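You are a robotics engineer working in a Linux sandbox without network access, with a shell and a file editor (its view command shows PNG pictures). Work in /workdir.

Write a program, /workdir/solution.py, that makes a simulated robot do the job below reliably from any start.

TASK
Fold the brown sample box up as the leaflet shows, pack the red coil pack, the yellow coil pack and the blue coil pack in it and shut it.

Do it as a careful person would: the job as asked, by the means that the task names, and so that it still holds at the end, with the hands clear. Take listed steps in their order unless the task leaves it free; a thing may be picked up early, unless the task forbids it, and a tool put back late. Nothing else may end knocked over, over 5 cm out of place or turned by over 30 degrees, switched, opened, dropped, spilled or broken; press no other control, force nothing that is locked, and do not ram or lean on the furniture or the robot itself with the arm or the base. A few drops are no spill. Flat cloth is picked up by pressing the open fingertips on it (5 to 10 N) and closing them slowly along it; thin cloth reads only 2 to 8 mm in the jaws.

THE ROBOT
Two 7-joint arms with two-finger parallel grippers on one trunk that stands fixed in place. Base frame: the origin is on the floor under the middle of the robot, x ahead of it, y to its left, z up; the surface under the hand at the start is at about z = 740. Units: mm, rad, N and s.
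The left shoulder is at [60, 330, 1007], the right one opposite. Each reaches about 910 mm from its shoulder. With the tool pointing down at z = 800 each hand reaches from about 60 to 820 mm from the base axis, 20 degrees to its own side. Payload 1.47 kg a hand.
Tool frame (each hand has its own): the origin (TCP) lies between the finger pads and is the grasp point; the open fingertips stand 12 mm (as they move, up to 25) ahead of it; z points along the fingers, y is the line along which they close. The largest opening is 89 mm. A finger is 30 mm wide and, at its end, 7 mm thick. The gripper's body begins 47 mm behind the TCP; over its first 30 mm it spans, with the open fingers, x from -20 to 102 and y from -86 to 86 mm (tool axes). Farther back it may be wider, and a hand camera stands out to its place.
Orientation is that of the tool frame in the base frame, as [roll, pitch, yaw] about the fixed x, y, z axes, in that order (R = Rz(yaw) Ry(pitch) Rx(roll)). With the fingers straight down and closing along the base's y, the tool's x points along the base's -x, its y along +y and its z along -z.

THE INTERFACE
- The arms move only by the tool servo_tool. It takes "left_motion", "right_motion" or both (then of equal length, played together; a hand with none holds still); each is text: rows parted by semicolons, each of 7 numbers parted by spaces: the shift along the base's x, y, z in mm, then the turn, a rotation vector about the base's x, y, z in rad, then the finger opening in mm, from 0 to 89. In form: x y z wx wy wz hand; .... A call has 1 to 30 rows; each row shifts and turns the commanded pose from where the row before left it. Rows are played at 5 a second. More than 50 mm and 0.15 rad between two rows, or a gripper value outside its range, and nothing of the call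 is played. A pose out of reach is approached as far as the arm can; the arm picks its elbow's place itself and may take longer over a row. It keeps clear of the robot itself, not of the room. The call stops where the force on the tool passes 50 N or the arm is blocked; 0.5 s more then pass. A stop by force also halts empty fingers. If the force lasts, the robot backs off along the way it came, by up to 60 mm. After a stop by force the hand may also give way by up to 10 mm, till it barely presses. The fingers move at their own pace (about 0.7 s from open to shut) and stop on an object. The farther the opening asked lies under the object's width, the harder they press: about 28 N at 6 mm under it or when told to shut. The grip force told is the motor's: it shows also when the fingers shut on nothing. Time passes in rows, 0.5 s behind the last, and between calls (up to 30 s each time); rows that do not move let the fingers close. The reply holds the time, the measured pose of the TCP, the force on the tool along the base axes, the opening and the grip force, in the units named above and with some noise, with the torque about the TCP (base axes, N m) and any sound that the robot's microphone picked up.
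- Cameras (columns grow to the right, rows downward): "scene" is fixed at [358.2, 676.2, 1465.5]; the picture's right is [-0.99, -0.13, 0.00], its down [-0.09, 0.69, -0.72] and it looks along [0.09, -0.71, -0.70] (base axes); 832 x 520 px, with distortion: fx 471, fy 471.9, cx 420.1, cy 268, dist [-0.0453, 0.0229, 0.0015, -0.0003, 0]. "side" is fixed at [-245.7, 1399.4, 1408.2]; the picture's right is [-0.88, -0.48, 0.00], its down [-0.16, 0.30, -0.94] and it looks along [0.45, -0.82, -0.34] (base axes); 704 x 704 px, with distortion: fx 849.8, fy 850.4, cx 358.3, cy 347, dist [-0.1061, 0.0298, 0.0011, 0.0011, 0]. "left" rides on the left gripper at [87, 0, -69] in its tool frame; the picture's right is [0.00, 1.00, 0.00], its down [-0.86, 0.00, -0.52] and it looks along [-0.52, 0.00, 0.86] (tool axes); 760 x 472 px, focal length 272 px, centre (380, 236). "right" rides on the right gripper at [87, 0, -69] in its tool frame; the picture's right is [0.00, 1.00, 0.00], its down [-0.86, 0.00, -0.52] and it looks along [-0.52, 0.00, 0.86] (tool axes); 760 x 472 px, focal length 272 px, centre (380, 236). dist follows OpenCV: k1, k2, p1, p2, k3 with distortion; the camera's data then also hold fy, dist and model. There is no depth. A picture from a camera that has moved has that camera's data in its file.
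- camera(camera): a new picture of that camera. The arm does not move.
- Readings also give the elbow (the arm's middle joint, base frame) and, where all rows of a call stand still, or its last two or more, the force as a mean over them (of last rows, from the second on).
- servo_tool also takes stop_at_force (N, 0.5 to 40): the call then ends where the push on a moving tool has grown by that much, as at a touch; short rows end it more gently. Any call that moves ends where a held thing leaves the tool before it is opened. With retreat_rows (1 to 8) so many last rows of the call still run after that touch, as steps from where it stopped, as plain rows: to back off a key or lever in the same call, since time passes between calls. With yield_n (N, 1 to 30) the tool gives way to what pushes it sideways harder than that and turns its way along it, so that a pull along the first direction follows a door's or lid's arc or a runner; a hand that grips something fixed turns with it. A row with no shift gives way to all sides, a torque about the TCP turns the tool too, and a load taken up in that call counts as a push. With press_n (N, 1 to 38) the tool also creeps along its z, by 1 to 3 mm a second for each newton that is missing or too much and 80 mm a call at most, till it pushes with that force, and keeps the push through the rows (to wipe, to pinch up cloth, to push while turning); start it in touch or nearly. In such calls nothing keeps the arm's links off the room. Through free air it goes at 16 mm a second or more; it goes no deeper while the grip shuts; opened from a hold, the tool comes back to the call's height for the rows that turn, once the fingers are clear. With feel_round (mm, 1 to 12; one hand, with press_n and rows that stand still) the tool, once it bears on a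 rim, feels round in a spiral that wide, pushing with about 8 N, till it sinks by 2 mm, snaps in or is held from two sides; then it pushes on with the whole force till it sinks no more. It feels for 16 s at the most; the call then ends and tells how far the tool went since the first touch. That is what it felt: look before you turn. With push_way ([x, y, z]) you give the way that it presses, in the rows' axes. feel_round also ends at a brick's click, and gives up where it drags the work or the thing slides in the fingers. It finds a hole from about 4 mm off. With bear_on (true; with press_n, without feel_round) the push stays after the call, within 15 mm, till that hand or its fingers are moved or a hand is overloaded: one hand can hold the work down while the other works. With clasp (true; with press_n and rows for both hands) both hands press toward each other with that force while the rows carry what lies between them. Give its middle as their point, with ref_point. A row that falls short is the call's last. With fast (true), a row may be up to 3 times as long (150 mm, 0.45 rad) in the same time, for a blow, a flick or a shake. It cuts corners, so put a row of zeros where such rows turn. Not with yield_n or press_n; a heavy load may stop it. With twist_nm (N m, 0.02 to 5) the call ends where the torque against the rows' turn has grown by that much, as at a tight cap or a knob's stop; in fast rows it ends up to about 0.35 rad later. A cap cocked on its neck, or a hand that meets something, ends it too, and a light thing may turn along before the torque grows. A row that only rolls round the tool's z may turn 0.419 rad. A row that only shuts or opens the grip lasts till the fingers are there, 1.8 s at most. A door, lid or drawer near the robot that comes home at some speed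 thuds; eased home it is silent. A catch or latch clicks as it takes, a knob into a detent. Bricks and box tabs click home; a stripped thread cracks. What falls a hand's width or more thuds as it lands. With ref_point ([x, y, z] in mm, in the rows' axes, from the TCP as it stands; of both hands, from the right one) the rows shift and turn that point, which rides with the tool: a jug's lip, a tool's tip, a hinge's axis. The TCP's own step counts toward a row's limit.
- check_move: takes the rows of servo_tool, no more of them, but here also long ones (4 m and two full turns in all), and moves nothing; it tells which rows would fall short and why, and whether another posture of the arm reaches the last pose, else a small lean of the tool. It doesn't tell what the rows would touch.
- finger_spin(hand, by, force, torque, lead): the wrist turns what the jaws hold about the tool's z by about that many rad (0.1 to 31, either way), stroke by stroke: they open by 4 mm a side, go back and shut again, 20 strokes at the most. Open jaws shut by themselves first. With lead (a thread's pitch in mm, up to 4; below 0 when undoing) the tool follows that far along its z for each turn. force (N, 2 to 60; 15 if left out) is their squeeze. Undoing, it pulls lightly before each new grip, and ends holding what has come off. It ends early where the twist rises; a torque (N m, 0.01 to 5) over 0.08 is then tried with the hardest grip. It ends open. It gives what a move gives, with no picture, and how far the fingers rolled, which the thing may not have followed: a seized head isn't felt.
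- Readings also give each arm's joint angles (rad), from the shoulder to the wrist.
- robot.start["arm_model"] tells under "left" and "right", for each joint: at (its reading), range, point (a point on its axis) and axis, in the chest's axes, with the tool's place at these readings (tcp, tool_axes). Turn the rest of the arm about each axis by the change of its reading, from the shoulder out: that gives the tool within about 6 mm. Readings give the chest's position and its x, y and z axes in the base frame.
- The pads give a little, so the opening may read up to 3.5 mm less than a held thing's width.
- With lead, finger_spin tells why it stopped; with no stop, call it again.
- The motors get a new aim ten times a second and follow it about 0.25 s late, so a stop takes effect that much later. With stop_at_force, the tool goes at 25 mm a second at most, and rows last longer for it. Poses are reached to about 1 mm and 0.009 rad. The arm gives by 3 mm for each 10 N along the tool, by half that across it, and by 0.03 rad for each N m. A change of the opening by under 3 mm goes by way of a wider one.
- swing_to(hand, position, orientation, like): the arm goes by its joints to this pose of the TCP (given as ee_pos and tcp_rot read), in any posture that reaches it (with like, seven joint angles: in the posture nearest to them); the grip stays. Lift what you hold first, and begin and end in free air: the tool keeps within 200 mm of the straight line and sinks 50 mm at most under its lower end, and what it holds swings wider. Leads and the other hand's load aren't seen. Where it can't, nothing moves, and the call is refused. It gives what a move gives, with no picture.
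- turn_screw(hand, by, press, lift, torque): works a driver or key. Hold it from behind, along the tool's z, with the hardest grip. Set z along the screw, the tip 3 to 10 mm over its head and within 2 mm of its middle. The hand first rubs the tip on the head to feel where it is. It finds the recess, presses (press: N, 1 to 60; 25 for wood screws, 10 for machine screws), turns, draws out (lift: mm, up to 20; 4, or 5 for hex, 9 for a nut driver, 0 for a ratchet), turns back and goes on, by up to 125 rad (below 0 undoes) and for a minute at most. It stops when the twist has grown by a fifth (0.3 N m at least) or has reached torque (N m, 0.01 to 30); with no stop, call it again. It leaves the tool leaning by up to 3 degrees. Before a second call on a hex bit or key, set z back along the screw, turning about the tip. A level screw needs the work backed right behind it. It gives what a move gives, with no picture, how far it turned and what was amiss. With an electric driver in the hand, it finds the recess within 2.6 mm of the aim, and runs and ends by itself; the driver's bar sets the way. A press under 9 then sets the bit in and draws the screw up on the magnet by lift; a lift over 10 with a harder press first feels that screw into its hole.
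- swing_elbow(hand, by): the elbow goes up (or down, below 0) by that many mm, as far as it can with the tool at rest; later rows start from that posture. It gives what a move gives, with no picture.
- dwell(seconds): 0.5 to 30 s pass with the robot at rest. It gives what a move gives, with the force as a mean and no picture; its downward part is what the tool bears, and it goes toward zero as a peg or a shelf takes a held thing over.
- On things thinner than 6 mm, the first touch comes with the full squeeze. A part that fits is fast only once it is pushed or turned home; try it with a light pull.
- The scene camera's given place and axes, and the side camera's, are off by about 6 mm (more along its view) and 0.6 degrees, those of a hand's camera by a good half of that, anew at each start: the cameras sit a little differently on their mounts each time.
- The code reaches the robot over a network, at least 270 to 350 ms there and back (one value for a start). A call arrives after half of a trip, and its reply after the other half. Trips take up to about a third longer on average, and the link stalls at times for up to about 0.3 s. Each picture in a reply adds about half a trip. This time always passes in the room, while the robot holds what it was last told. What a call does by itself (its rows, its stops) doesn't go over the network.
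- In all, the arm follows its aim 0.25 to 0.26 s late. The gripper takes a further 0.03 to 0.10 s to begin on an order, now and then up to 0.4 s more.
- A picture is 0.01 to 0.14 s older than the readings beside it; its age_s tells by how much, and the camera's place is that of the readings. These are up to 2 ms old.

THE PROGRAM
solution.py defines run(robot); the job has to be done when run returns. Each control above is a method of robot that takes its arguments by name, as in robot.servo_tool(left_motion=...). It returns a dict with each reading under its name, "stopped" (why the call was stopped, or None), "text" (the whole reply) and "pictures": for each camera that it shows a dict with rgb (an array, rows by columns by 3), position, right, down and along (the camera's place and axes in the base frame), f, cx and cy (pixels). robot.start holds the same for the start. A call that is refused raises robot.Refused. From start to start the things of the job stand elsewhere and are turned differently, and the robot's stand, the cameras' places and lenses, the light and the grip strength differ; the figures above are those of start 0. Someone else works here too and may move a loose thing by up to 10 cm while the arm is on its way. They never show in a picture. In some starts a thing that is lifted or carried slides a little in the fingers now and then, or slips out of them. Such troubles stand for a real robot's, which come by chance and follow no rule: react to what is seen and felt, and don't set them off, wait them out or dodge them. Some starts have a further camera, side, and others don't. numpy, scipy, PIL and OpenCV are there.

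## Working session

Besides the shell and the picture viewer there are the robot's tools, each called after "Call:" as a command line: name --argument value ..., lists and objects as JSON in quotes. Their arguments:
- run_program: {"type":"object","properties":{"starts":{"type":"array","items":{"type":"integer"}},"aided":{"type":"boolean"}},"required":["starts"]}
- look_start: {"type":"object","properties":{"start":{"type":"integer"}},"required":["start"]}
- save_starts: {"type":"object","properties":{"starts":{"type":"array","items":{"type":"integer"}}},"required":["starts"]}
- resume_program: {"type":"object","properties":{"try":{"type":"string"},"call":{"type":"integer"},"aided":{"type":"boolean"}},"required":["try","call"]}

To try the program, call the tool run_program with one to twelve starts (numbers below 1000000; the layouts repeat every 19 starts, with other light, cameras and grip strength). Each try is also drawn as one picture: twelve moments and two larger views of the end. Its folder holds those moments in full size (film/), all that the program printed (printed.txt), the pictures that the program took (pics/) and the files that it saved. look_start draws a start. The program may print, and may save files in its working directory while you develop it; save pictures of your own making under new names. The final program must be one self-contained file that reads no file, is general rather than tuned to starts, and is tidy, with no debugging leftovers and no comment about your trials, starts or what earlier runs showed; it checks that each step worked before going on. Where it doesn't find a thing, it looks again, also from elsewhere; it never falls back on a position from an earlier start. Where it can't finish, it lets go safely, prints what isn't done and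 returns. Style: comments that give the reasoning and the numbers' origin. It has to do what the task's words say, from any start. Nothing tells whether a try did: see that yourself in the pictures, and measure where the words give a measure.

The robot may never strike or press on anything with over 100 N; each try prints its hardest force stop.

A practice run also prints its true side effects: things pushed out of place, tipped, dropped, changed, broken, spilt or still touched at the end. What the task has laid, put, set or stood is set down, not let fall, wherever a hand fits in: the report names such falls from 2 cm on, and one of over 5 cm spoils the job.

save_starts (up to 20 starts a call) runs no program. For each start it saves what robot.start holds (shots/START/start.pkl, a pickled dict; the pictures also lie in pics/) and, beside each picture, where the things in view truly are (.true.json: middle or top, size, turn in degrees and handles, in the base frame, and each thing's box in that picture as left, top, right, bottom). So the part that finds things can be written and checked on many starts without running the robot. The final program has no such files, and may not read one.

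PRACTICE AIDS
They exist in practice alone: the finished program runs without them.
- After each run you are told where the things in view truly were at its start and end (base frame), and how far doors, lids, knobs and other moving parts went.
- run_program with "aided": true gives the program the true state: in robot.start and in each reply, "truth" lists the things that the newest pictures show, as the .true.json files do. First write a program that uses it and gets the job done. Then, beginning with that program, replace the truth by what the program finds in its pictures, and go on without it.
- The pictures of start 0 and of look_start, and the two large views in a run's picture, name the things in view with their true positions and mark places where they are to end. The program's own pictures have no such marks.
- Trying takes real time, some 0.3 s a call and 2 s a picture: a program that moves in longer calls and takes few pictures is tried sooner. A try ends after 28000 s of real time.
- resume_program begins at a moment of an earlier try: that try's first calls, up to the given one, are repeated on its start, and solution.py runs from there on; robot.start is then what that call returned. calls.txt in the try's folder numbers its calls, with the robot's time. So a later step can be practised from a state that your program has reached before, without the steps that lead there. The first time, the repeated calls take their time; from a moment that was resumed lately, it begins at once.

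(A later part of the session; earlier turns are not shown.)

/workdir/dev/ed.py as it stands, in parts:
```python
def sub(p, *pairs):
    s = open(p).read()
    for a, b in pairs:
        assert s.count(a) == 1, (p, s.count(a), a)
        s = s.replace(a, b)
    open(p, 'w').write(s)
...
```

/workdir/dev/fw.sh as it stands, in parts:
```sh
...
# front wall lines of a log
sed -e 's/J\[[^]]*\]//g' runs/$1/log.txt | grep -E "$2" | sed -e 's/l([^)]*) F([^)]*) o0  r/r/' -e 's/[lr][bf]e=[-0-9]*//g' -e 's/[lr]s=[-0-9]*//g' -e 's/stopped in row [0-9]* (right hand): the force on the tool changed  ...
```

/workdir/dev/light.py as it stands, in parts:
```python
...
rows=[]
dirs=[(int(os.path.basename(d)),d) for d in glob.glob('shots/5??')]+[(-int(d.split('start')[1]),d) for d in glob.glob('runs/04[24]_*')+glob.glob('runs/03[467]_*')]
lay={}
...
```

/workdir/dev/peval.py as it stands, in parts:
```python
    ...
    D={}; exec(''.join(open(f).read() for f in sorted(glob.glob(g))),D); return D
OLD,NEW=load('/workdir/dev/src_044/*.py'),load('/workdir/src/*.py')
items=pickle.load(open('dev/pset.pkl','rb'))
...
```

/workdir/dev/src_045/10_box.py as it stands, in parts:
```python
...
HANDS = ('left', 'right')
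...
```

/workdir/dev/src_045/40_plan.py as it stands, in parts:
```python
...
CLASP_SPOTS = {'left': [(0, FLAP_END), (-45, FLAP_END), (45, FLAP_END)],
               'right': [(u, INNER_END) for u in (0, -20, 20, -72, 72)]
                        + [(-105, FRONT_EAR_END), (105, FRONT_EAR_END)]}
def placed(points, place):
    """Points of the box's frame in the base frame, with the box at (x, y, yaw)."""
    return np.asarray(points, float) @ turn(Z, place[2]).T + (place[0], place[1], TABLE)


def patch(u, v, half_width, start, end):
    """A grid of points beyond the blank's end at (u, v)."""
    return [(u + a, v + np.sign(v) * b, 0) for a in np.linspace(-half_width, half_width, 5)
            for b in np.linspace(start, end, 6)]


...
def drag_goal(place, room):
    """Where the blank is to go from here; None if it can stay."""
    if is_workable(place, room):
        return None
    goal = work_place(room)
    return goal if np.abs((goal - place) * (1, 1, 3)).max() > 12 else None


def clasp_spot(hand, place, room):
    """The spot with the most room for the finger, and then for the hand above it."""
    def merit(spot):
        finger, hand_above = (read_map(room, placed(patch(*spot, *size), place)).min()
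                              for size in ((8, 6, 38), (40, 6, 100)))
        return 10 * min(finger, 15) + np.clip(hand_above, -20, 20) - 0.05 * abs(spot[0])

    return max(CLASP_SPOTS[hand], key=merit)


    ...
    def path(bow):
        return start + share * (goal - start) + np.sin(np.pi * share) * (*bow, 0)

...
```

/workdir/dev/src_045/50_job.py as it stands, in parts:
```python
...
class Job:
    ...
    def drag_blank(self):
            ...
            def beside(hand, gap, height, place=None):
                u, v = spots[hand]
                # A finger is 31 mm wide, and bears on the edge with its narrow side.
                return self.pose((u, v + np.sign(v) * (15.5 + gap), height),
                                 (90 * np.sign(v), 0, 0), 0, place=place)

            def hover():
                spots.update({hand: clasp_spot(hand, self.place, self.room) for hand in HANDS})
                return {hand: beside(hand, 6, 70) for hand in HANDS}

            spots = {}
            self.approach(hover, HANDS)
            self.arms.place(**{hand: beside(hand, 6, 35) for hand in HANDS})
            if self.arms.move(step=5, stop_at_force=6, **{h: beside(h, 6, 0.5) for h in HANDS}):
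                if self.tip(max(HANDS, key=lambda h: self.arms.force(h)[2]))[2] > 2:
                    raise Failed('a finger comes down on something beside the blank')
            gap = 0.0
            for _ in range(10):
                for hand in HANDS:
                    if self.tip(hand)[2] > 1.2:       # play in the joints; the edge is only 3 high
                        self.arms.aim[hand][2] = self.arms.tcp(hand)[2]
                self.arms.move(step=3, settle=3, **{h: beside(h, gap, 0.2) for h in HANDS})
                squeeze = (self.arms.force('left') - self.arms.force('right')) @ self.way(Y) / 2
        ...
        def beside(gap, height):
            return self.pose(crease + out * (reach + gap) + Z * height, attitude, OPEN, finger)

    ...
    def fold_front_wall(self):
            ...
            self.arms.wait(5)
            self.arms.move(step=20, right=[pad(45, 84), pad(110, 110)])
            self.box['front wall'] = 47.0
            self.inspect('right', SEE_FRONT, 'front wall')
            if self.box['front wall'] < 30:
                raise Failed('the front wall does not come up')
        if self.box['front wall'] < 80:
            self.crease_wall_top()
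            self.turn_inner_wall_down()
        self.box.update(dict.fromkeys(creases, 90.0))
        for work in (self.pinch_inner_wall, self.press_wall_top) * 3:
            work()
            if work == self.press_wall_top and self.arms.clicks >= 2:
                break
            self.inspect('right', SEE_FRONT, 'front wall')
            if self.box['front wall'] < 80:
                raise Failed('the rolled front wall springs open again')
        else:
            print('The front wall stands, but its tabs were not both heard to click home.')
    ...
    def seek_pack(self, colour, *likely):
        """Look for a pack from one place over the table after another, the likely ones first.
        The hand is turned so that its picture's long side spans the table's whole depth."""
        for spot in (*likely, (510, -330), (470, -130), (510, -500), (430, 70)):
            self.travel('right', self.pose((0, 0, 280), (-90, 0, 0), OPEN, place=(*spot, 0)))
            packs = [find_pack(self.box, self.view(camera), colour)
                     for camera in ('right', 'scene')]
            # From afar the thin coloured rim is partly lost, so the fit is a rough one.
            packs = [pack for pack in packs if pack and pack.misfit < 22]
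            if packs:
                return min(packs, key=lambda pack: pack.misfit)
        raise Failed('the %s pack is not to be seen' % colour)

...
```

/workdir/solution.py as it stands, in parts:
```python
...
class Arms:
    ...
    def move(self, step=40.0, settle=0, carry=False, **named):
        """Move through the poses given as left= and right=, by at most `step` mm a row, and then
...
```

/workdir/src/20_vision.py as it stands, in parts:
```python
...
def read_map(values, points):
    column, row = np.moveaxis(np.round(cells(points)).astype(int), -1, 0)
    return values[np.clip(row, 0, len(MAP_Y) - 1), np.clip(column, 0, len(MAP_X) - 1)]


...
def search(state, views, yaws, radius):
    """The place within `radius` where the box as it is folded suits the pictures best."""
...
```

```bash
cd /workdir; sed -e 's/J\[[^]]*\]//g' runs/049_start549/log.txt | cut -c1-215 | sed -n '172,262p' | sed -e 's/the force on the tool//; s/pinch_inner_wall/piw/; s/turn_inner_wall_down/tiw/' | cut -c1-150; grep -c pinch_inner_wall runs/04[29]_*/log.txt | tr '\n' ' '
```

```text
  188 t377 tiw:1248 l(1.5,57.8,9.1) F(-3.6,2.1,30.8) o0  r(-0.2,-107.9,57.4) F(-0.7,0.4,-0.7) o88  |  
  189 t380 tiw:1249 l(1.5,57.8,9.1) F(-2.2,1.9,31.3) o0  r(0.7,-62.4,71.4) F(1.2,-3.1,-2.5) o89  |  
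  190 t382 tiw:1250 l(1.5,57.9,9.1) F(-3.1,2.4,29.7) o0  r(0.7,-76.1,58.0) F(0.9,-3.7,-0.8) o51  |  
  191 t383 tiw:1256 l(1.5,57.9,9.1) F(-2.8,2.1,31.1) o0  r(0.2,-74.7,52.8) F(0.1,-2.1,-1.4) o46  |  
  192 t384 tiw:1256 l(1.5,57.9,9.1) F(-2.2,2.9,30.7) o0  r(0.4,-72.9,48.6) F(-1.2,-4.5,3.5) o46  |  
  193 t386 tiw:1256 l(1.6,57.9,9.1) F(-1.8,2.8,30.4) o0  r(1.3,-71.8,41.3) F(-0.3,-3.4,3.6) o47  |  
  194 t388 tiw:1256 l(1.6,57.9,9.1) F(-2.8,1.5,32.2) o0  r(1.6,-73.1,35.8) F(-0.2,-5.0,5.6) o44  |  
  195 t390 tiw:1256 l(1.6,58.0,9.1) F(-2.2,1.7,32.7) o0  r(1.8,-74.4,28.8) F(0.5,-6.5,6.2) o41  |  
  196 t392 tiw:1256 l(1.6,58.0,9.1) F(-2.4,1.1,32.7) o0  r(2.0,-76.8,21.4) F(0.7,-5.8,6.3) o36  |  
  197 t394 tiw:1256 l(1.7,58.0,9.1) F(-2.9,2.1,33.3) o0  r(2.1,-79.4,17.7) F(-1.0,-6.6,6.9) o32  |  
  198 t395 piw:1270 l(1.8,58.1,9.1) F(-2.4,1.3,33.4) o0  r(2.4,-79.3,14.7) F(0.2,-6.2,7.7) o32  |  
  199 t397 piw:1274 l(1.7,58.1,9.1) F(-3.3,2.1,32.6) o0  r(2.5,-82.6,13.2) F(2.1,-4.2,5.0) o25  |  
  200 t398 piw:1274 l(1.7,58.1,9.1) F(-1.8,1.7,33.5) o0  r(2.1,-84.3,13.6) F(4.2,-1.9,0.4) o22  |  
  201 t400 piw:1274 l(1.7,58.0,9.3) F(-3.5,1.4,33.2) o0  r(1.8,-85.5,16.2) F(3.9,1.4,0.2) o20  |  
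  202 t402 piw:1274 l(1.7,58.0,9.5) F(-2.9,2.2,30.9) o0  r(1.9,-85.6,16.9) F(3.7,1.6,-0.9) o19  |  
  203 t404 piw:1279 l(1.6,58.0,9.1) F(-1.9,0.7,32.2) o0  r(-0.4,-79.5,19.4) F(-0.5,-2.9,2.5) o31  |  
  204 t405 piw:1270 l(1.6,58.0,9.1) F(-2.9,1.6,31.9) o0  r(1.4,-79.6,11.7) F(-0.5,-4.7,5.3) o31  |  
  205 t407 piw:1274 l(1.7,58.1,9.1) F(-2.8,1.9,32.3) o0  r(0.6,-82.8,10.9) F(-1.1,-4.2,0.8) o25  |  ! stopped in row 4 (right hand): the held thing le
  206 t408 piw:1274 l(1.7,58.1,9.1) F(-2.7,1.4,33.1) o0  r(0.5,-83.1,10.9) F(1.5,-5.7,0.9) o25  |  
  207 t410 piw:1274 l(1.7,58.1,9.3) F(-3.3,1.4,33.2) o0  r(0.5,-85.1,13.4) F(2.4,-3.1,-2.1) o20  |  
  208 t411 piw:1274 l(1.8,58.2,9.6) F(-2.2,2.8,33.2) o0  r(0.3,-86.1,16.7) F(2.2,-0.1,-2.2) o18  |  
  209 t412 piw:1274 l(1.8,58.3,9.8) F(-1.9,3.3,32.9) o0  r(0.2,-86.3,17.8) F(3.6,-2.1,-3.5) o17  |  
  210 t414 piw:1279 l(1.8,58.4,9.0) F(-1.5,1.9,30.5) o0  r(-0.8,-78.8,20.4) F(-2.5,-9.3,2.8) o32  |  
  211 t416 piw:1270 l(1.8,58.5,9.0) F(-1.5,2.9,31.2) o0  r(1.4,-78.5,14.0) F(-0.3,-8.7,6.0) o32  |  
  212 t418 piw:1274 l(1.8,58.5,9.0) F(-2.2,3.1,31.7) o0  r(1.4,-82.4,14.0) F(-0.7,-7.1,3.1) o25  |  
  213 t420 piw:1274 l(1.9,58.6,9.0) F(-1.2,3.0,31.5) o0  r(1.3,-85.3,14.1) F(1.8,-5.8,-0.2) o19  |  
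  214 t421 piw:1274 l(1.9,58.6,9.3) F(-2.0,2.6,31.5) o0  r(1.0,-86.9,17.2) F(2.0,-3.9,-2.3) o17  |  
  215 t422 piw:1274 l(1.8,58.7,9.4) F(-2.4,2.9,31.9) o0  r(1.1,-87.0,18.4) F(3.5,-3.1,-3.6) o16  |  
  216 t424 piw:1279 l(1.8,58.6,9.0) F(-1.6,4.1,30.4) o0  r(-0.3,-78.9,19.4) F(0.8,-5.8,-0.3) o31  |  
  217 t425 piw:1270 l(1.8,58.6,9.0) F(-1.3,2.6,31.1) o0  r(0.9,-78.7,15.3) F(-2.6,-9.8,7.6) o31  |  
  218 t427 piw:1274 l(1.9,58.7,9.0) F(-1.6,4.5,31.4) o0  r(1.2,-82.5,14.6) F(-0.3,-7.7,3.9) o24  |  
  219 t429 piw:1274 l(1.9,58.7,9.0) F(-2.2,2.6,31.8) o0  r(1.0,-85.3,14.7) F(2.8,-4.9,-0.3) o19  |  
  220 t431 piw:1274 l(1.9,58.8,9.3) F(-2.0,3.6,31.9) o0  r(1.1,-86.8,17.6) F(2.1,-4.0,-2.6) o16  |  
  221 t432 piw:1274 l(1.9,58.8,9.4) F(-3.2,3.8,32.9) o0  r(1.2,-87.0,19.4) F(4.0,-1.3,-2.1) o15  |  
  222 t434 piw:1279 l(1.9,58.7,9.0) F(-2.6,3.5,31.9) o0  r(-0.1,-78.8,20.7) F(-1.8,-8.4,2.0) o31  |  
  223 t436 piw:1270 l(2.0,58.8,9.0) F(-3.0,4.2,31.3) o0  r(1.1,-78.7,16.1) F(-2.5,-10.4,8.0) o31  |  
  224 t438 piw:1274 l(2.0,58.8,9.0) F(-2.5,4.0,31.4) o0  r(1.4,-82.0,15.6) F(-0.8,-8.8,6.9) o25  |  
  225 t439 piw:1274 l(2.0,58.8,9.0) F(-2.8,3.5,32.9) o0  r(1.6,-85.5,15.3) F(1.3,-6.4,-1.2) o19  |  
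  226 t441 piw:1274 l(2.1,58.9,9.2) F(-2.9,4.3,33.5) o0  r(1.5,-87.2,17.7) F(1.7,-2.9,-1.5) o16  |  
  227 t442 piw:1274 l(2.1,58.9,9.3) F(-3.2,4.2,32.6) o0  r(1.5,-87.4,19.2) F(2.4,-2.1,-3.0) o15  |  
  228 t444 piw:1279 l(2.1,58.8,9.0) F(-3.0,3.9,31.8) o0  r(0.0,-78.6,22.3) F(-2.1,-8.6,4.1) o31  |  
  229 t445 piw:1270 l(2.1,58.8,9.0) F(-2.8,4.4,32.0) o0  r(1.9,-78.7,16.6) F(-1.2,-9.8,7.2) o31  |  
  230 t447 piw:1274 l(2.1,58.9,9.0) F(-2.5,3.9,32.7) o0  r(2.1,-82.2,15.6) F(0.8,-8.6,4.3) o25  |  
  231 t450 piw:1274 l(2.1,58.9,9.0) F(-3.2,4.2,31.6) o0  r(1.9,-85.5,15.5) F(2.8,-5.0,-1.8) o19  |  
  232 t451 piw:1274 l(2.1,58.9,9.2) F(-2.9,4.1,33.5) o0  r(2.0,-87.0,18.0) F(3.3,-2.7,-2.0) o16  |  
  233 t452 piw:1274 l(2.1,58.9,9.3) F(-3.4,5.1,33.4) o0  r(1.7,-87.1,19.3) F(3.8,-1.5,-2.8) o15  |  
  234 t454 piw:1279 l(2.1,58.9,9.2) F(-3.3,3.9,31.9) o0  r(1.3,-79.2,19.7) F(2.4,-4.1,-1.9) o30  |  
FAILED the inner wall does not go down behind the ears
  235 t456 let_go:990 l(1.3,59.1,10.2) F(-0.6,-0.5,0.6) o0  r(0.8,-75.6,50.7) F(-0.8,0.7,4.8) o30  |  ! stopped in row 4 (left hand):  passed its limi
FAILED the hand ran against something
  236 t457 unhold:932 l(2.0,60.3,39.5) F(-0.4,-0.5,0.1) o0  |  
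  237 t458 unhold:934 l(2.2,60.3,79.6) F(-0.3,-0.3,-0.5) o0  |  
  238 t460 unwind:963 l(1.4,58.9,201.3) F(0.2,-0.5,-0.1) o0  |  
  239 t464 travel:971 l(0.9,398.7,280.3) F(-0.1,0.9,0.6) o40  |  
  240 t466 unwind:963 r(-1.2,-78.1,197.0) F(-0.3,0.3,-0.7) o30  |  
  241 t469 travel:971 r(-1.1,-362.2,276.7) F(0.1,-0.7,0.5) o40  |  
  242 t470 straighten:615 r(-1.2,-361.9,276.3) F(0.0,-0.6,0.1) o40  |  
  243 t474 hold_floor:938 r(0.4,-89.4,114.8) F(-1.2,0.6,-0.1) o89  |  
  244 t478 approach:855 l(0.2,58.9,78.2) F(0.0,-0.5,-0.3) o0  |  
LOOK 246 t478 rl (412.0 137.3 -1.3) (261, 70)  fw=50.3 wt=23.6 iw=90.9 | 
  247 t483 hold:908 l(0.6,58.7,42.6) F(0.3,0.2,0.8) o0  |  
  248 t486 hold:909 l(0.2,59.2,9.9) F(-0.1,0.3,1.4) o0  |  ! stopped in row 10 (left hand):  changed by as much as was asked; the commanded pose now l
  249 t488 hold:912 l(0.6,59.0,9.3) F(-11.4,0.6,31.9) o0  |  
  250 t490 hold:915 l(0.6,59.0,9.3) F(-7.0,-0.3,32.0) o0  |  
  251 t493 inspect:847 l(0.9,59.0,9.3) F(-6.2,0.1,31.7) o0  r(-0.9,-129.1,150.4) F(0.3,0.0,0.0) o89  |  
LOOK 252 t493 r (412.2 139.9 -1.2) (157, 0)  fw=49.6 wt=23.6 iw=90.1 | 
  253 t496 crease_wall_top:1228 l(0.8,56.4,9.3) F(-5.4,-0.7,31.7) o0  r(-0.2,-165.7,120.0) F(-0.1,0.1,0.5) o50  |  
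  254 t497 crease_wall_top:1229 l(0.9,56.4,9.3) F(-5.6,-0.5,31.5) o0  r(-0.6,-166.3,55.5) F(0.4,1.1,-0.4) o50  |  
  255 t499 crease_wall_top:1229 l(0.9,56.4,9.3) F(-6.1,-0.7,32.8) o0  r(0.5,-164.9,54.7) F(0.4,0.7,0.2) o50  |  
  256 t500 crease_wall_top:1229 l(1.0,56.4,9.3) F(-5.6,0.1,31.7) o0  r(0.3,-164.5,55.3) F(-0.6,-0.0,0.0) o50  |  
  257 t504 crease_wall_top:1230 l(1.1,56.4,9.3) F(-6.0,-0.5,32.7) o0  r(1.1,-66.5,90.8) F(-0.3,0.6,0.1) o50  |  
  258 t506 crease_wall_top:1232 l(1.2,56.4,9.3) F(-5.9,-0.6,31.1) o0  r(1.0,-37.6,80.4) F(-0.5,-0.8,-0.1) o50  |  
  259 t508 crease_wall_top:1232 l(1.2,56.4,9.3) F(-6.7,-1.4,32.0) o0  r(1.5,-23.1,52.9) F(0.6,0.5,-0.4) o50  |  
  260 t510 crease_wall_top:1232 l(1.4,56.4,9.2) F(-6.1,-0.6,32.0) o0  r(1.3,-24.9,41.1) F(0.9,0.4,0.8) o50  |  
  261 t511 crease_wall_top:1232 l(1.4,56.5,9.2) F(-4.9,-0.6,31.2) o0  r(1.3,-30.2,33.4) F(-0.6,-0.4,-0.3) o50  |  
  262 t517 crease_wall_top:1235 l(1.6,56.5,9.2) F(-5.3,-0.3,31.1) o0  r(1.2,-30.1,33.4) F(0.0,-0.3,0.5) o50  |  
  263 t521 crease_wall_top:1236 l(1.7,56.5,9.2) F(-6.0,-1.3,31.6) o0  r(0.5,-120.0,89.8) F(-0.3,0.6,0.1) o89  |  
  264 t523 tiw:1247 l(1.7,56.5,9.2) F(-4.5,-0.4,31.5) o0  r(1.2,-132.9,100.0) F(-0.4,0.6,1.1) o89  |  
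  265 t524 tiw:1248 l(1.8,56.5,9.2) F(-3.8,-0.3,31.6) o0  r(0.7,-106.5,56.0) F(0.2,0.5,-0.5) o89  |  
  266 t526 tiw:1248 l(1.8,56.5,9.2) F(-4.4,-1.3,31.6) o0  r(0.4,-108.5,58.1) F(-0.0,1.2,0.2) o89  |  
  267 t527 tiw:1248 l(1.8,56.5,9.2) F(-4.4,-0.9,31.5) o0  r(0.2,-108.4,57.2) F(0.1,-0.1,0.7) o89  |  
  268 t529 tiw:1249 l(1.9,56.5,9.2) F(-5.4,-1.1,30.9) o0  r(-0.4,-62.6,71.9) F(0.6,-2.9,-2.1) o89  |  
  269 t531 tiw:1250 l(2.0,56.8,9.3) F(-4.5,-0.8,30.8) o0  r(-0.3,-76.3,58.5) F(-0.4,-4.3,-0.6) o50  |  
  270 t533 tiw:1256 l(2.1,56.8,9.3) F(-3.2,-0.4,31.1) o0  r(-0.1,-74.9,53.2) F(-0.6,-2.3,-2.0) o47  |  
  271 t534 tiw:1256 l(2.1,56.8,9.3) F(-3.4,-1.3,30.5) o0  r(0.5,-73.5,47.7) F(1.6,-2.4,2.1) o47  |  
  272 t536 tiw:1256 l(2.1,56.8,9.3) F(-4.2,-1.2,30.7) o0  r(-0.8,-73.5,39.2) F(-0.6,-2.0,1.3) o47  |  
  273 t538 tiw:1256 l(2.2,56.9,9.3) F(-3.9,-0.5,31.2) o0  r(-0.3,-74.0,32.6) F(0.6,-1.9,0.9) o46  |  
  274 t539 tiw:1256 l(2.2,56.9,9.3) F(-4.0,0.2,30.6) o0  r(-0.6,-75.6,26.9) F(0.1,-2.1,-0.7) o40  |  ! stopped in row 3 (right hand): the held thing l
  275 t540 tiw:1256 l(2.2,56.9,9.3) F(-4.5,-0.7,31.6) o0  r(-0.3,-74.4,26.6) F(-0.8,-4.8,3.9) o41  |  
  276 t541 tiw:1256 l(2.2,56.9,9.3) F(-3.5,0.8,30.6) o0  r(0.1,-78.0,25.4) F(-0.3,-1.4,-0.6) o36  |  ! stopped in row 2 (right hand): the held thing l
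  277 t543 tiw:1256 l(2.3,57.0,9.4) F(-3.4,-0.1,30.3) o0  r(0.7,-77.3,19.6) F(0.2,-5.6,2.4) o36  |  
runs/042_start311/log.txt:6 runs/042_start312/log.txt:6 runs/042_start313/log.txt:13 runs/042_start314/log.txt:14 runs/042_start315/log.txt:18 runs/042_start316/log.txt:12 runs/042_start317/log.txt:6 runs/042_start318/log.txt:12 runs/042_start319/log.txt:7 runs/042_start322/log.txt:12 runs/049_start402/log.txt:6 runs/049_start405/log.txt:7 runs/049_start523/log.txt:6 runs/049_start530/log.txt:6 runs/049_start532/log.txt:6 runs/049_start537/log.txt:6 runs/049_start549/log.txt:45 
```

```bash
cd /workdir; cat > dev/spots.py <<'E'
import glob,re,numpy as np,cv2,os
exec(''.join(open(f).read() for f in sorted(glob.glob('/workdir/src/*.py'))))
def merit_parts(spot,place,room):
    return [read_map(room, placed(patch(*spot, *size), place)).min() for size in ((8, 6, 38), (40, 6, 100))]
def new_spot(hand,place,goal,room):
    def merit(spot):
        f,h=merit_parts(spot,place,room); f2,h2=merit_parts(spot,goal,room)
        return 10*min(f,15)+np.clip(h,-20,20)+5*min(f2,5)-0.05*abs(spot[0])
    return max(CLASP_SPOTS[hand],key=merit)
seen={}
for d in sorted(glob.glob('runs/03[467]_*')+glob.glob('runs/04[0239]_*')):
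    if not os.path.exists(d+'/room.png'): continue
    s=int(d.split('start')[1]); l=[x for x in open(d+'/log.txt') if x.startswith('SURVEY')][0]
    seen[s%19]=(d,np.array(re.search(r'\[([^]]*)\]',l)[1].split(),float))
for k,(d,place) in sorted(seen.items()):
    room=(cv2.imread(d+'/room.png',0)-128.)/4; goal=drag_goal(place,room)
    if goal is None: print(k,'stays'); continue
    out=''
    for h in HANDS:
        a,b=clasp_spot(h,place,room),new_spot(h,place,goal,room)
        out+=' %s %s start %.0f goal %.0f'%(h[0],a[0],merit_parts(a,place,room)[0],merit_parts(a,goal,room)[0])+('' if a==b else '  -> %s start %.0f goal %.0f'%(b[0],merit_parts(b,place,room)[0],merit_parts(b,goal,room)[0]))+' |'
    print(k,place,goal,out)
E
python3 dev/spots.py
```

```text
0 [400.   12.8  -7.1] [414. 168.  -3.]  l 0 start 32 goal 32 | r -20 start 32 goal 32 |
1 [414.7 153.5 -31.1] [414. 144.   0.]  l 0 start 32 goal 32 | r 72 start 32 goal 11 |
2 [419.4 192.9  14.7] [402. 128.   0.]  l 0 start 32 goal 32 | r 20 start 32 goal 3  -> 72 start 32 goal 12 |
3 [472.  227.2  30.6] [462. 184.   0.]  l 45 start 10 goal 32 | r 0 start 32 goal 32 |
5 [468.5 230.8  31. ] [450. 200.   0.]  l 45 start 6 goal 32 | r 0 start 32 goal -8  -> 20 start 32 goal 10 |
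6 [419.5 110.6 -14.1] [414. 128.   0.]  l 0 start 32 goal 32 | r -20 start 32 goal 32 |
7 [437.6  64.9 -11.8] [372. 128.   0.]  l 0 start 32 goal 32 | r 0 start 32 goal 32 |
8 [465.6 138.6 -13.5] [414. 128.   0.]  l 0 start 32 goal 32 | r 0 start 32 goal 32 |
9 [466.8 165.3  14.5] [450. 160.   0.]  l 0 start 32 goal 32 | r -105 start 32 goal 32 |
10 [549.8  42.6  29.1] [468. 128.   0.]  l 45 start 32 goal 32 | r 0 start 32 goal 32 |
11 [487.3 241.9  32.7] [414. 176.   0.]  l 45 start 32 goal 32 | r 0 start 32 goal 11 |
12 [352.9   7.1   8.9] [354. 232.  -3.]  l 0 start 32 goal 32 | r 105 start 32 goal 32 |
13 [437.4 198.7 -13.1] [408. 152.   0.]  l 0 start 32 goal 32 | r 0 start 32 goal 32 |
14 [355.1 131.7   9.5] [372. 128.   0.]  l 0 start 32 goal 32 | r 72 start 32 goal 32 |
15 [527.6  97.2 -10.9] [462. 128.   0.]  l 0 start 32 goal 32 | r -105 start 32 goal 32 |
16 [411.3 237.1 -30. ] [414. 168.   0.]  l 0 start 32 goal 32 | r 72 start 32 goal 8 |
17 [489.6 175.3  13.5] [414. 136.   0.]  l 0 start 32 goal 32 | r 20 start 32 goal 11 |
18 [370.   82.3 -18.5] [384. 128.   0.]  l 0 start 32 goal 32 | r -20 start 32 goal 32 |
```

```bash
cd /workdir; python3 - <<'E'
exec(open('dev/ed.py').read())
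sub('src/40_plan.py',('''def clasp_spot(hand, place, room):
    """The spot with the most room for the finger, and then for the hand above it."""
    def merit(spot):
        finger, hand_above = (read_map(room, placed(patch(*spot, *size), place)).min()
                              for size in ((8, 6, 38), (40, 6, 100)))
        return 10 * min(finger, 15) + np.clip(hand_above, -20, 20) - 0.05 * abs(spot[0])
''','''def clasp_spot(hand, start, goal, room):
    """The spot with the most room for the finger, at the start and at the goal, and then for the
    hand above it."""
    def merit(spot):
        def gap(place, half_width, length):
            return read_map(room, placed(patch(*spot, half_width, 6, length), place)).min()

        return (10 * min(gap(start, 8, 38), 15) + 5 * min(gap(goal, 8, 38), 5)
                + np.clip(gap(start, 40, 100), -20, 20) - 0.05 * abs(spot[0]))
'''))
sub('src/50_job.py',("spots.update({hand: clasp_spot(hand, self.place, self.room) for hand in HANDS})","spots.update({hand: clasp_spot(hand, self.place, goal, self.room) for hand in HANDS})"),
('''            if self.arms.move(step=5, stop_at_force=6, **{h: beside(h, 6, 0.5) for h in HANDS}):
''','''            heights = 4, 3, 2.2, 1.4, 0.5         # a row each, so as to meet the hard table gently
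            if self.arms.move(step=5, stop_at_force=6,
                              **{hand: [beside(hand, 6, z) for z in heights] for hand in HANDS}):
'''))
sub('src/20_vision.py',("            # From afar","            # From afar")) if False else None
E
./mk.sh; cp solution.py dev/solution_050.py; cp -r src dev/src_050
python3 - <<'E'
import re,glob,os,numpy as np,cv2
import solution as S
for d in ('runs/049_start537','runs/042_start316'):
    place=np.array(re.search(r'\[([^]]*)\]',[x for x in open(d+'/log.txt') if x.startswith('SURVEY')][0])[1].split(),float)
    room=(cv2.imread(d+'/room.png',0)-128.)/4; g=S.drag_goal(place,room); print([S.clasp_spot(h,place,g,room) for h in S.HANDS])
E
awk '{ if (length>m) m=length } END {print m}' solution.py; grep -nE "open\(|truth\b|pickle|PALE\b" solution.py
```

```text
1625 solution.py
[(45, 350.6), (20, -192.1)]
[(0, 350.6), (105, -148.0)]
107
511:        self.offset = dict.fromkeys(HANDS, np.zeros(3))     # of each arm's readings from the truth
```

Call:
run_program --starts '[609,610,611,612,613,614,615,616,617,618,619,620]' --aided false

```text
start 609: the program ran to its end; ended at 1045 s after 492 calls; force stops 0; side effects: none; picture: runs/050_start609/film.png
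truly, at the start (base frame, mm): brown sample box middle [414.0, 152.0, 741.0], turned -31.0 degrees; red coil pack middle [448.0, -169.0, 757.0], turned -85.0 degrees; brown sample box inside top [415.0, 154.0, 743.0], turned -31.0 degrees; yellow coil pack middle [514.0, -166.0, 757.0], turned -90.0 degrees; blue coil pack middle [580.0, -162.0, 757.0], turned -86.0 degrees; brown sample box right side middle [509.0, 95.0, 741.0], turned to 0.0 degrees (shut 90.0, open 0.0); brown sample box front wall middle [355.0, 53.0, 741.0], turned to -0.0 degrees (shut 90.0, open 0.0); brown sample box right front ear middle [449.0, -6.0, 741.0], turned to -0.0 degrees (shut 90.0, open 0.0); brown sample box wall top middle [341.0, 29.0, 741.0], turned to -0.0 degrees (shut 90.0, open 0.0); brown sample box back wall middle [474.0, 251.0, 741.0], turned to -0.0 degrees (shut 90.0, open 0.0); brown sample box right back ear middle [569.0, 194.0, 741.0], turned to 0.0 degrees (shut 90.0, open 0.0); brown sample box left side middle [320.0, 209.0, 741.0], turned to 0.0 degrees (shut 90.0, open 0.0); sample board middle [514.0, -166.0, 743.0], turned -87.0 degrees; brown sample box inner wall middle [327.0, 6.0, 741.0], turned to 0.0 degrees (shut 90.0, open 0.0); brown sample box left front ear middle [259.0, 108.0, 741.0], turned to -0.0 degrees (shut 90.0, open 0.0); brown sample box left back ear middle [379.0, 308.0, 741.0], turned to 0.0 degrees (shut 90.0, open 0.0)
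truly, at the end (base frame, mm): brown sample box middle [415.0, 136.0, 741.0], turned -1.0 degrees; red coil pack middle [422.0, 91.0, 754.0], turned 0.0 degrees; brown sample box inside top [415.0, 138.0, 743.0], turned -1.0 degrees; yellow coil pack middle [419.0, 144.0, 754.0], turned -1.0 degrees; blue coil pack middle [414.0, 190.0, 754.0], turned -1.0 degrees; brown sample box wall top middle [414.0, 48.0, 790.0], turned to 86.6 degrees (shut 90.0, open 0.0); brown sample box front wall middle [414.0, 44.0, 766.0], turned to 89.4 degrees (shut 90.0, open 0.0); brown sample box inner wall middle [414.0, 52.0, 766.0], turned to 92.6 degrees (shut 90.0, open 0.0); brown sample box lid flap middle [414.0, 56.0, 763.0], turned to 86.9 degrees (shut 90.0, open 0.0); brown sample box right front ear middle [472.0, 47.0, 766.0], turned to 89.6 degrees (shut 90.0, open 0.0); brown sample box left front ear middle [357.0, 49.0, 766.0], turned to 89.6 degrees (shut 90.0, open 0.0); brown sample box lid middle [416.0, 142.0, 786.0], turned to 93.1 degrees (shut 90.0, open 0.0); brown sample box right lid wing middle [498.0, 138.0, 767.0], turned to 87.8 degrees (shut 90.0, open 0.0); brown sample box right side middle [502.0, 135.0, 766.0], turned to 89.5 degrees (shut 90.0, open 0.0); brown sample box left lid wing middle [333.0, 141.0, 767.0], turned to 88.7 degrees (shut 90.0, open 0.0); brown sample box left side middle [329.0, 138.0, 766.0], turned to 89.5 degrees (shut 90.0, open 0.0)
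truly, parts that move: brown sample box right side turns from 90 (shut) to 0 (open) degrees: 0 at the start, 0 to 146.6 on the way, 89.5 at the end; brown sample box front wall turns from 90 (shut) to 0 (open) degrees: -0 at the start, -0.1 to 90.6 on the way, 89.4 at the end; brown sample box right front ear turns from 90 (shut) to 0 (open) degrees: -0 at the start, -27.9 to 134.8 on the way, 89.6 at the end; brown sample box wall top turns from 90 (shut) to 0 (open) degrees: -0 at the start, -0 to 97.5 on the way, 86.6 at the end; brown sample box back wall turns from 90 (shut) to 0 (open) degrees: -0 at the start, -0 to 90.5 on the way, 89 at the end; brown sample box right back ear turns from 90 (shut) to 0 (open) degrees: 0 at the start, -27.9 to 138.2 on the way, 89.7 at the end; brown sample box left side turns from 90 (shut) to 0 (open) degrees: 0 at the start, 0 to 157.6 on the way, 89.5 at the end; brown sample box inner wall turns from 90 (shut) to 0 (open) degrees: 0 at the start, 0 to 108.9 on the way, 92.6 at the end
The box is folded, packed and shut.

start 610: the program ran to its end; ended at 1050 s after 492 calls; force stops 0; side effects: none; picture: runs/050_start610/film.png
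truly, at the start (base frame, mm): brown sample box middle [420.0, 192.0, 741.0], turned 15.0 degrees; red coil pack middle [555.0, -222.0, 757.0], turned 71.0 degrees; brown sample box inside top [419.0, 194.0, 743.0], turned 15.0 degrees; yellow coil pack middle [493.0, -198.0, 757.0], turned 66.0 degrees; blue coil pack middle [431.0, -175.0, 757.0], turned 70.0 degrees; sample board middle [493.0, -198.0, 743.0], turned 69.0 degrees; brown sample box inner wall middle [463.0, 28.0, 741.0], turned to 0.0 degrees (shut 90.0, open 0.0); brown sample box wall top middle [456.0, 54.0, 741.0], turned to -0.0 degrees (shut 90.0, open 0.0); brown sample box front wall middle [449.0, 80.0, 741.0], turned to -0.0 degrees (shut 90.0, open 0.0); brown sample box right side middle [527.0, 220.0, 741.0], turned to 0.0 degrees (shut 90.0, open 0.0); brown sample box left side middle [313.0, 164.0, 741.0], turned to 0.0 degrees (shut 90.0, open 0.0); brown sample box left front ear middle [343.0, 51.0, 741.0], turned to -0.0 degrees (shut 90.0, open 0.0); brown sample box back wall middle [390.0, 304.0, 741.0], turned to -0.0 degrees (shut 90.0, open 0.0); brown sample box right front ear middle [556.0, 107.0, 741.0], turned to -0.0 degrees (shut 90.0, open 0.0); brown sample box right back ear middle [497.0, 332.0, 741.0], turned to 0.0 degrees (shut 90.0, open 0.0); box leaflet middle [718.0, 155.0, 873.0], turned -84.0 degrees
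truly, at the end (base frame, mm): brown sample box middle [407.0, 128.0, 741.0], turned -1.0 degrees; red coil pack middle [410.0, 81.0, 754.0], turned 180.0 degrees; brown sample box inside top [407.0, 129.0, 743.0], turned -1.0 degrees; yellow coil pack middle [411.0, 133.0, 754.0], turned -180.0 degrees; blue coil pack middle [409.0, 185.0, 754.0], turned 180.0 degrees; brown sample box wall top middle [406.0, 39.0, 790.0], turned to 87.2 degrees (shut 90.0, open 0.0); brown sample box front wall middle [406.0, 36.0, 766.0], turned to 89.4 degrees (shut 90.0, open 0.0); brown sample box inner wall middle [406.0, 43.0, 766.0], turned to 92.0 degrees (shut 90.0, open 0.0); brown sample box lid flap middle [407.0, 47.0, 763.0], turned to 85.1 degrees (shut 90.0, open 0.0); brown sample box right front ear middle [464.0, 39.0, 766.0], turned to 89.6 degrees (shut 90.0, open 0.0); brown sample box left front ear middle [349.0, 40.0, 765.0], turned to 89.6 degrees (shut 90.0, open 0.0); brown sample box lid middle [407.0, 135.0, 786.0], turned to 94.6 degrees (shut 90.0, open 0.0); brown sample box right lid wing middle [489.0, 131.0, 767.0], turned to 91.3 degrees (shut 90.0, open 0.0); brown sample box left side middle [321.0, 128.0, 766.0], turned to 90.4 degrees (shut 90.0, open 0.0); brown sample box right side middle [494.0, 127.0, 766.0], turned to 89.6 degrees (shut 90.0, open 0.0); brown sample box left lid wing middle [326.0, 133.0, 767.0], turned to 90.7 degrees (shut 90.0, open 0.0)
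truly, parts that move: brown sample box inner wall turns from 90 (shut) to 0 (open) degrees: 0 at the start, 0 to 109.1 on the way, 92 at the end; brown sample box wall top turns from 90 (shut) to 0 (open) degrees: -0 at the start, -0 to 98.1 on the way, 87.2 at the end; brown sample box front wall turns from 90 (shut) to 0 (open) degrees: -0 at the start, -0.1 to 90.7 on the way, 89.4 at the end; brown sample box right side turns from 90 (shut) to 0 (open) degrees: 0 at the start, 0 to 145.4 on the way, 89.6 at the end; brown sample box left side turns from 90 (shut) to 0 (open) degrees: 0 at the start, 0 to 156.7 on the way, 90.4 at the end; brown sample box left front ear turns from 90 (shut) to 0 (open) degrees: -0 at the start, -65.3 to 164.7 on the way, 89.6 at the end; brown sample box back wall turns from 90 (shut) to 0 (open) degrees: -0 at the start, -0.2 to 90.5 on the way, 87.6 at the end; brown sample box right front ear turns from 90 (shut) to 0 (open) degrees: -0 at the start, -25.6 to 139.7 on the way, 89.6 at the end
The box is folded, packed and shut.

start 611: the program ran to its end; ended at 1017 s after 478 calls; force stops 0; side effects: none; picture: runs/050_start611/film.png
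truly, at the start (base frame, mm): brown sample box middle [472.0, 227.0, 741.0], turned 31.0 degrees; red coil pack middle [620.0, -195.0, 757.0], turned 61.0 degrees; brown sample box inside top [471.0, 228.0, 743.0], turned 31.0 degrees; yellow coil pack middle [563.0, -160.0, 757.0], turned 56.0 degrees; blue coil pack middle [507.0, -126.0, 757.0], turned 60.0 degrees; sample board middle [563.0, -160.0, 743.0], turned 59.0 degrees; brown sample box left side middle [377.0, 171.0, 741.0], turned to 0.0 degrees (shut 90.0, open 0.0); brown sample box left front ear middle [437.0, 70.0, 741.0], turned to -0.0 degrees (shut 90.0, open 0.0); brown sample box left back ear middle [318.0, 270.0, 741.0], turned to 0.0 degrees (shut 90.0, open 0.0); brown sample box front wall middle [531.0, 127.0, 741.0], turned to -0.0 degrees (shut 90.0, open 0.0); brown sample box back wall middle [413.0, 327.0, 741.0], turned to -0.0 degrees (shut 90.0, open 0.0); brown sample box wall top middle [545.0, 104.0, 741.0], turned to -0.0 degrees (shut 90.0, open 0.0); brown sample box right side middle [567.0, 283.0, 741.0], turned to 0.0 degrees (shut 90.0, open 0.0); brown sample box inner wall middle [559.0, 81.0, 741.0], turned to 0.0 degrees (shut 90.0, open 0.0); brown sample box right front ear middle [627.0, 182.0, 741.0], turned to -0.0 degrees (shut 90.0, open 0.0); brown sample box right back ear middle [508.0, 382.0, 741.0], turned to 0.0 degrees (shut 90.0, open 0.0)
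truly, at the end (base frame, mm): brown sample box middle [462.0, 154.0, 741.0], turned -2.0 degrees; red coil pack middle [462.0, 109.0, 754.0], turned 178.0 degrees; brown sample box inside top [462.0, 156.0, 743.0], turned -2.0 degrees; yellow coil pack middle [466.0, 161.0, 754.0], turned 178.0 degrees; blue coil pack middle [470.0, 215.0, 754.0], turned 177.0 degrees; brown sample box wall top middle [459.0, 66.0, 790.0], turned to 87.0 degrees (shut 90.0, open 0.0); brown sample box front wall middle [459.0, 63.0, 766.0], turned to 89.4 degrees (shut 90.0, open 0.0); brown sample box inner wall middle [459.0, 70.0, 766.0], turned to 92.1 degrees (shut 90.0, open 0.0); brown sample box lid flap middle [459.0, 74.0, 763.0], turned to 85.7 degrees (shut 90.0, open 0.0); brown sample box right front ear middle [516.0, 64.0, 766.0], turned to 89.6 degrees (shut 90.0, open 0.0); brown sample box left front ear middle [401.0, 68.0, 766.0], turned to 89.6 degrees (shut 90.0, open 0.0); brown sample box lid middle [463.0, 161.0, 786.0], turned to 94.1 degrees (shut 90.0, open 0.0); brown sample box right side middle [549.0, 151.0, 766.0], turned to 89.5 degrees (shut 90.0, open 0.0); brown sample box right lid wing middle [545.0, 155.0, 767.0], turned to 87.8 degrees (shut 90.0, open 0.0); brown sample box left side middle [376.0, 158.0, 766.0], turned to 89.5 degrees (shut 90.0, open 0.0); brown sample box left lid wing middle [380.0, 162.0, 767.0], turned to 87.9 degrees (shut 90.0, open 0.0)
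truly, parts that move: brown sample box left side turns from 90 (shut) to 0 (open) degrees: 0 at the start, 0 to 154 on the way, 89.5 at the end; brown sample box left front ear turns from 90 (shut) to 0 (open) degrees: -0 at the start, -56.3 to 137.8 on the way, 89.6 at the end; brown sample box left back ear turns from 90 (shut) to 0 (open) degrees: 0 at the start, -56.2 to 137.6 on the way, 89.5 at the end; brown sample box front wall turns from 90 (shut) to 0 (open) degrees: -0 at the start, -0.1 to 90.7 on the way, 89.4 at the end; brown sample box back wall turns from 90 (shut) to 0 (open) degrees: -0 at the start, -0 to 90.5 on the way, 88 at the end; brown sample box wall top turns from 90 (shut) to 0 (open) degrees: -0 at the start, -0 to 98.3 on the way, 87 at the end; brown sample box right side turns from 90 (shut) to 0 (open) degrees: 0 at the start, 0 to 146.3 on the way, 89.5 at the end; brown sample box inner wall turns from 90 (shut) to 0 (open) degrees: 0 at the start, 0 to 109.2 on the way, 92.1 at the end
The box is folded, packed and shut.

start 612: the program ran to its end; ended at 1068 s after 514 calls; force stops 0; side effects: none; picture: runs/050_start612/film.png
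truly, at the start (base frame, mm): brown sample box middle [421.0, 64.0, 741.0], turned 29.0 degrees; red coil pack middle [556.0, -183.0, 757.0], turned -126.0 degrees; brown sample box inside top [421.0, 65.0, 743.0], turned 29.0 degrees; yellow coil pack middle [608.0, -224.0, 757.0], turned -131.0 degrees; blue coil pack middle [660.0, -265.0, 757.0], turned -127.0 degrees; brown sample box right side middle [518.0, 117.0, 741.0], turned to 0.0 degrees (shut 90.0, open 0.0); brown sample box back wall middle [366.0, 165.0, 741.0], turned to -0.0 degrees (shut 90.0, open 0.0); brown sample box right back ear middle [463.0, 218.0, 741.0], turned to 0.0 degrees (shut 90.0, open 0.0); brown sample box front wall middle [477.0, -38.0, 741.0], turned to -0.0 degrees (shut 90.0, open 0.0); brown sample box right front ear middle [575.0, 14.0, 741.0], turned to -0.0 degrees (shut 90.0, open 0.0); brown sample box left side middle [324.0, 10.0, 741.0], turned to 0.0 degrees (shut 90.0, open 0.0); brown sample box left back ear middle [269.0, 112.0, 741.0], turned to 0.0 degrees (shut 90.0, open 0.0); brown sample box wall top middle [490.0, -62.0, 741.0], turned to -0.0 degrees (shut 90.0, open 0.0); box leaflet middle [727.0, 189.0, 873.0], turned -93.0 degrees; brown sample box lid middle [313.0, 262.0, 741.0], turned to -0.0 degrees (shut 90.0, open 0.0); brown sample box right lid wing middle [399.0, 313.0, 741.0], turned to 0.0 degrees (shut 90.0, open 0.0)
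truly, at the end (base frame, mm): brown sample box middle [407.0, 128.0, 741.0], turned -2.0 degrees; red coil pack middle [402.0, 83.0, 754.0], turned -2.0 degrees; brown sample box inside top [407.0, 130.0, 743.0], turned -2.0 degrees; yellow coil pack middle [402.0, 134.0, 754.0], turned -2.0 degrees; blue coil pack middle [410.0, 191.0, 754.0], turned -2.0 degrees; brown sample box wall top middle [404.0, 40.0, 790.0], turned to 85.3 degrees (shut 90.0, open 0.0); brown sample box front wall middle [404.0, 37.0, 766.0], turned to 89.4 degrees (shut 90.0, open 0.0); brown sample box inner wall middle [404.0, 44.0, 766.0], turned to 93.9 degrees (shut 90.0, open 0.0); brown sample box lid flap middle [404.0, 48.0, 763.0], turned to 85.1 degrees (shut 90.0, open 0.0); brown sample box left front ear middle [346.0, 42.0, 766.0], turned to 89.6 degrees (shut 90.0, open 0.0); brown sample box right front ear middle [461.0, 38.0, 766.0], turned to 89.6 degrees (shut 90.0, open 0.0); brown sample box lid middle [407.0, 135.0, 786.0], turned to 94.6 degrees (shut 90.0, open 0.0); brown sample box left side middle [321.0, 132.0, 766.0], turned to 89.6 degrees (shut 90.0, open 0.0); brown sample box left lid wing middle [325.0, 136.0, 767.0], turned to 88.5 degrees (shut 90.0, open 0.0); brown sample box right side middle [494.0, 125.0, 766.0], turned to 89.6 degrees (shut 90.0, open 0.0); brown sample box right lid wing middle [489.0, 130.0, 767.0], turned to 90.2 degrees (shut 90.0, open 0.0)
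truly, parts that move: brown sample box right side turns from 90 (shut) to 0 (open) degrees: 0 at the start, 0 to 148.2 on the way, 89.6 at the end; brown sample box back wall turns from 90 (shut) to 0 (open) degrees: -0 at the start, -0.1 to 90.5 on the way, 87.6 at the end; brown sample box right back ear turns from 90 (shut) to 0 (open) degrees: 0 at the start, -33.6 to 140 on the way, 89.5 at the end; brown sample box front wall turns from 90 (shut) to 0 (open) degrees: -0 at the start, -0.1 to 90.8 on the way, 89.4 at the end; brown sample box right front ear turns from 90 (shut) to 0 (open) degrees: -0 at the start, -33.7 to 137.2 on the way, 89.6 at the end; brown sample box left side turns from 90 (shut) to 0 (open) degrees: 0 at the start, 0 to 150.3 on the way, 89.6 at the end; brown sample box left back ear turns from 90 (shut) to 0 (open) degrees: 0 at the start, -43 to 138.7 on the way, 89.5 at the end; brown sample box wall top turns from 90 (shut) to 0 (open) degrees: -0 at the start, -0 to 97.7 on the way, 85.3 at the end
The box is folded, packed and shut.

start 613: the program ran to its end; ended at 1075 s after 496 calls; force stops 0; side effects: none; picture: runs/050_start613/film.png
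truly, at the start (base frame, mm): brown sample box middle [469.0, 231.0, 741.0], turned 31.0 degrees; red coil pack middle [482.0, -188.0, 757.0], turned 37.0 degrees; brown sample box inside top [468.0, 233.0, 743.0], turned 31.0 degrees; yellow coil pack middle [445.0, -133.0, 757.0], turned 32.0 degrees; blue coil pack middle [407.0, -79.0, 757.0], turned 36.0 degrees; brown sample box back wall middle [410.0, 330.0, 741.0], turned to -0.0 degrees (shut 90.0, open 0.0); brown sample box right side middle [564.0, 288.0, 741.0], turned to -0.0 degrees (shut 90.0, open 0.0); brown sample box left side middle [375.0, 174.0, 741.0], turned to 0.0 degrees (shut 90.0, open 0.0); brown sample box right back ear middle [505.0, 387.0, 741.0], turned to 0.0 degrees (shut 90.0, open 0.0); brown sample box left back ear middle [315.0, 273.0, 741.0], turned to 0.0 degrees (shut 90.0, open 0.0); brown sample box front wall middle [529.0, 132.0, 741.0], turned to -0.0 degrees (shut 90.0, open 0.0); sample board middle [445.0, -133.0, 743.0], turned 35.0 degrees; brown sample box wall top middle [543.0, 108.0, 741.0], turned to -0.0 degrees (shut 90.0, open 0.0); brown sample box right front ear middle [625.0, 188.0, 741.0], turned to -0.0 degrees (shut 90.0, open 0.0); brown sample box left front ear middle [435.0, 74.0, 741.0], turned to -0.0 degrees (shut 90.0, open 0.0); brown sample box lid middle [353.0, 425.0, 741.0], turned to -0.0 degrees (shut 90.0, open 0.0)
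truly, at the end (base frame, mm): brown sample box middle [449.0, 160.0, 741.0], turned -2.0 degrees; red coil pack middle [448.0, 112.0, 754.0], turned 178.0 degrees; brown sample box inside top [449.0, 161.0, 743.0], turned -2.0 degrees; yellow coil pack middle [450.0, 165.0, 754.0], turned -2.0 degrees; blue coil pack middle [451.0, 217.0, 754.0], turned -2.0 degrees; brown sample box wall top middle [446.0, 71.0, 790.0], turned to 83.6 degrees (shut 90.0, open 0.0); brown sample box front wall middle [446.0, 68.0, 766.0], turned to 89.4 degrees (shut 90.0, open 0.0); brown sample box inner wall middle [447.0, 75.0, 767.0], turned to 95.5 degrees (shut 90.0, open 0.0); brown sample box lid flap middle [447.0, 79.0, 763.0], turned to 85.6 degrees (shut 90.0, open 0.0); brown sample box right front ear middle [504.0, 69.0, 766.0], turned to 89.6 degrees (shut 90.0, open 0.0); brown sample box left front ear middle [389.0, 73.0, 766.0], turned to 89.6 degrees (shut 90.0, open 0.0); brown sample box lid middle [450.0, 166.0, 786.0], turned to 94.2 degrees (shut 90.0, open 0.0); brown sample box right side middle [536.0, 157.0, 766.0], turned to 89.6 degrees (shut 90.0, open 0.0); brown sample box right lid wing middle [532.0, 161.0, 767.0], turned to 87.8 degrees (shut 90.0, open 0.0); sample board middle [445.0, -133.0, 743.0], turned 35.0 degrees; brown sample box left side middle [363.0, 162.0, 766.0], turned to 89.7 degrees (shut 90.0, open 0.0)
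truly, parts that move: brown sample box back wall turns from 90 (shut) to 0 (open) degrees: -0 at the start, -0.1 to 90.5 on the way, 87.9 at the end; brown sample box right side turns from 90 (shut) to 0 (open) degrees: -0 at the start, -0 to 145.7 on the way, 89.6 at the end; brown sample box left side turns from 90 (shut) to 0 (open) degrees: 0 at the start, 0 to 154.3 on the way, 89.7 at the end; brown sample box right back ear turns from 90 (shut) to 0 (open) degrees: 0 at the start, -26.6 to 137.9 on the way, 89.4 at the end; brown sample box left back ear turns from 90 (shut) to 0 (open) degrees: 0 at the start, -57.5 to 137.7 on the way, 89.4 at the end; brown sample box front wall turns from 90 (shut) to 0 (open) degrees: -0 at the start, -0.1 to 90.7 on the way, 89.4 at the end; brown sample box wall top turns from 90 (shut) to 0 (open) degrees: -0 at the start, -0 to 97.9 on the way, 83.6 at the end; brown sample box right front ear turns from 90 (shut) to 0 (open) degrees: -0 at the start, -26.6 to 138.2 on the way, 89.6 at the end
The box is folded, packed and shut.

start 614: the program ran to its end; ended at 972 s after 466 calls; force stops 0; side effects: none; picture: runs/050_start614/film.png
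truly, at the start (base frame, mm): brown sample box middle [419.0, 110.0, 741.0], turned -14.0 degrees; red coil pack middle [522.0, -280.0, 757.0], turned 45.0 degrees; brown sample box inside top [419.0, 111.0, 743.0], turned -14.0 degrees; yellow coil pack middle [477.0, -232.0, 757.0], turned 40.0 degrees; blue coil pack middle [432.0, -184.0, 757.0], turned 44.0 degrees; sample board middle [477.0, -232.0, 743.0], turned 43.0 degrees; brown sample box right side middle [526.0, 83.0, 741.0], turned to 0.0 degrees (shut 90.0, open 0.0); brown sample box front wall middle [391.0, -3.0, 741.0], turned to -0.0 degrees (shut 90.0, open 0.0); brown sample box right front ear middle [497.0, -31.0, 741.0], turned to -0.0 degrees (shut 90.0, open 0.0); brown sample box back wall middle [447.0, 222.0, 741.0], turned to -0.0 degrees (shut 90.0, open 0.0); brown sample box wall top middle [384.0, -29.0, 741.0], turned to -0.0 degrees (shut 90.0, open 0.0); brown sample box right back ear middle [554.0, 195.0, 741.0], turned to 0.0 degrees (shut 90.0, open 0.0); brown sample box left side middle [311.0, 137.0, 741.0], turned to 0.0 degrees (shut 90.0, open 0.0); brown sample box inner wall middle [377.0, -55.0, 741.0], turned to 0.0 degrees (shut 90.0, open 0.0); brown sample box left front ear middle [283.0, 23.0, 741.0], turned to -0.0 degrees (shut 90.0, open 0.0); brown sample box left back ear middle [340.0, 248.0, 741.0], turned to 0.0 degrees (shut 90.0, open 0.0)
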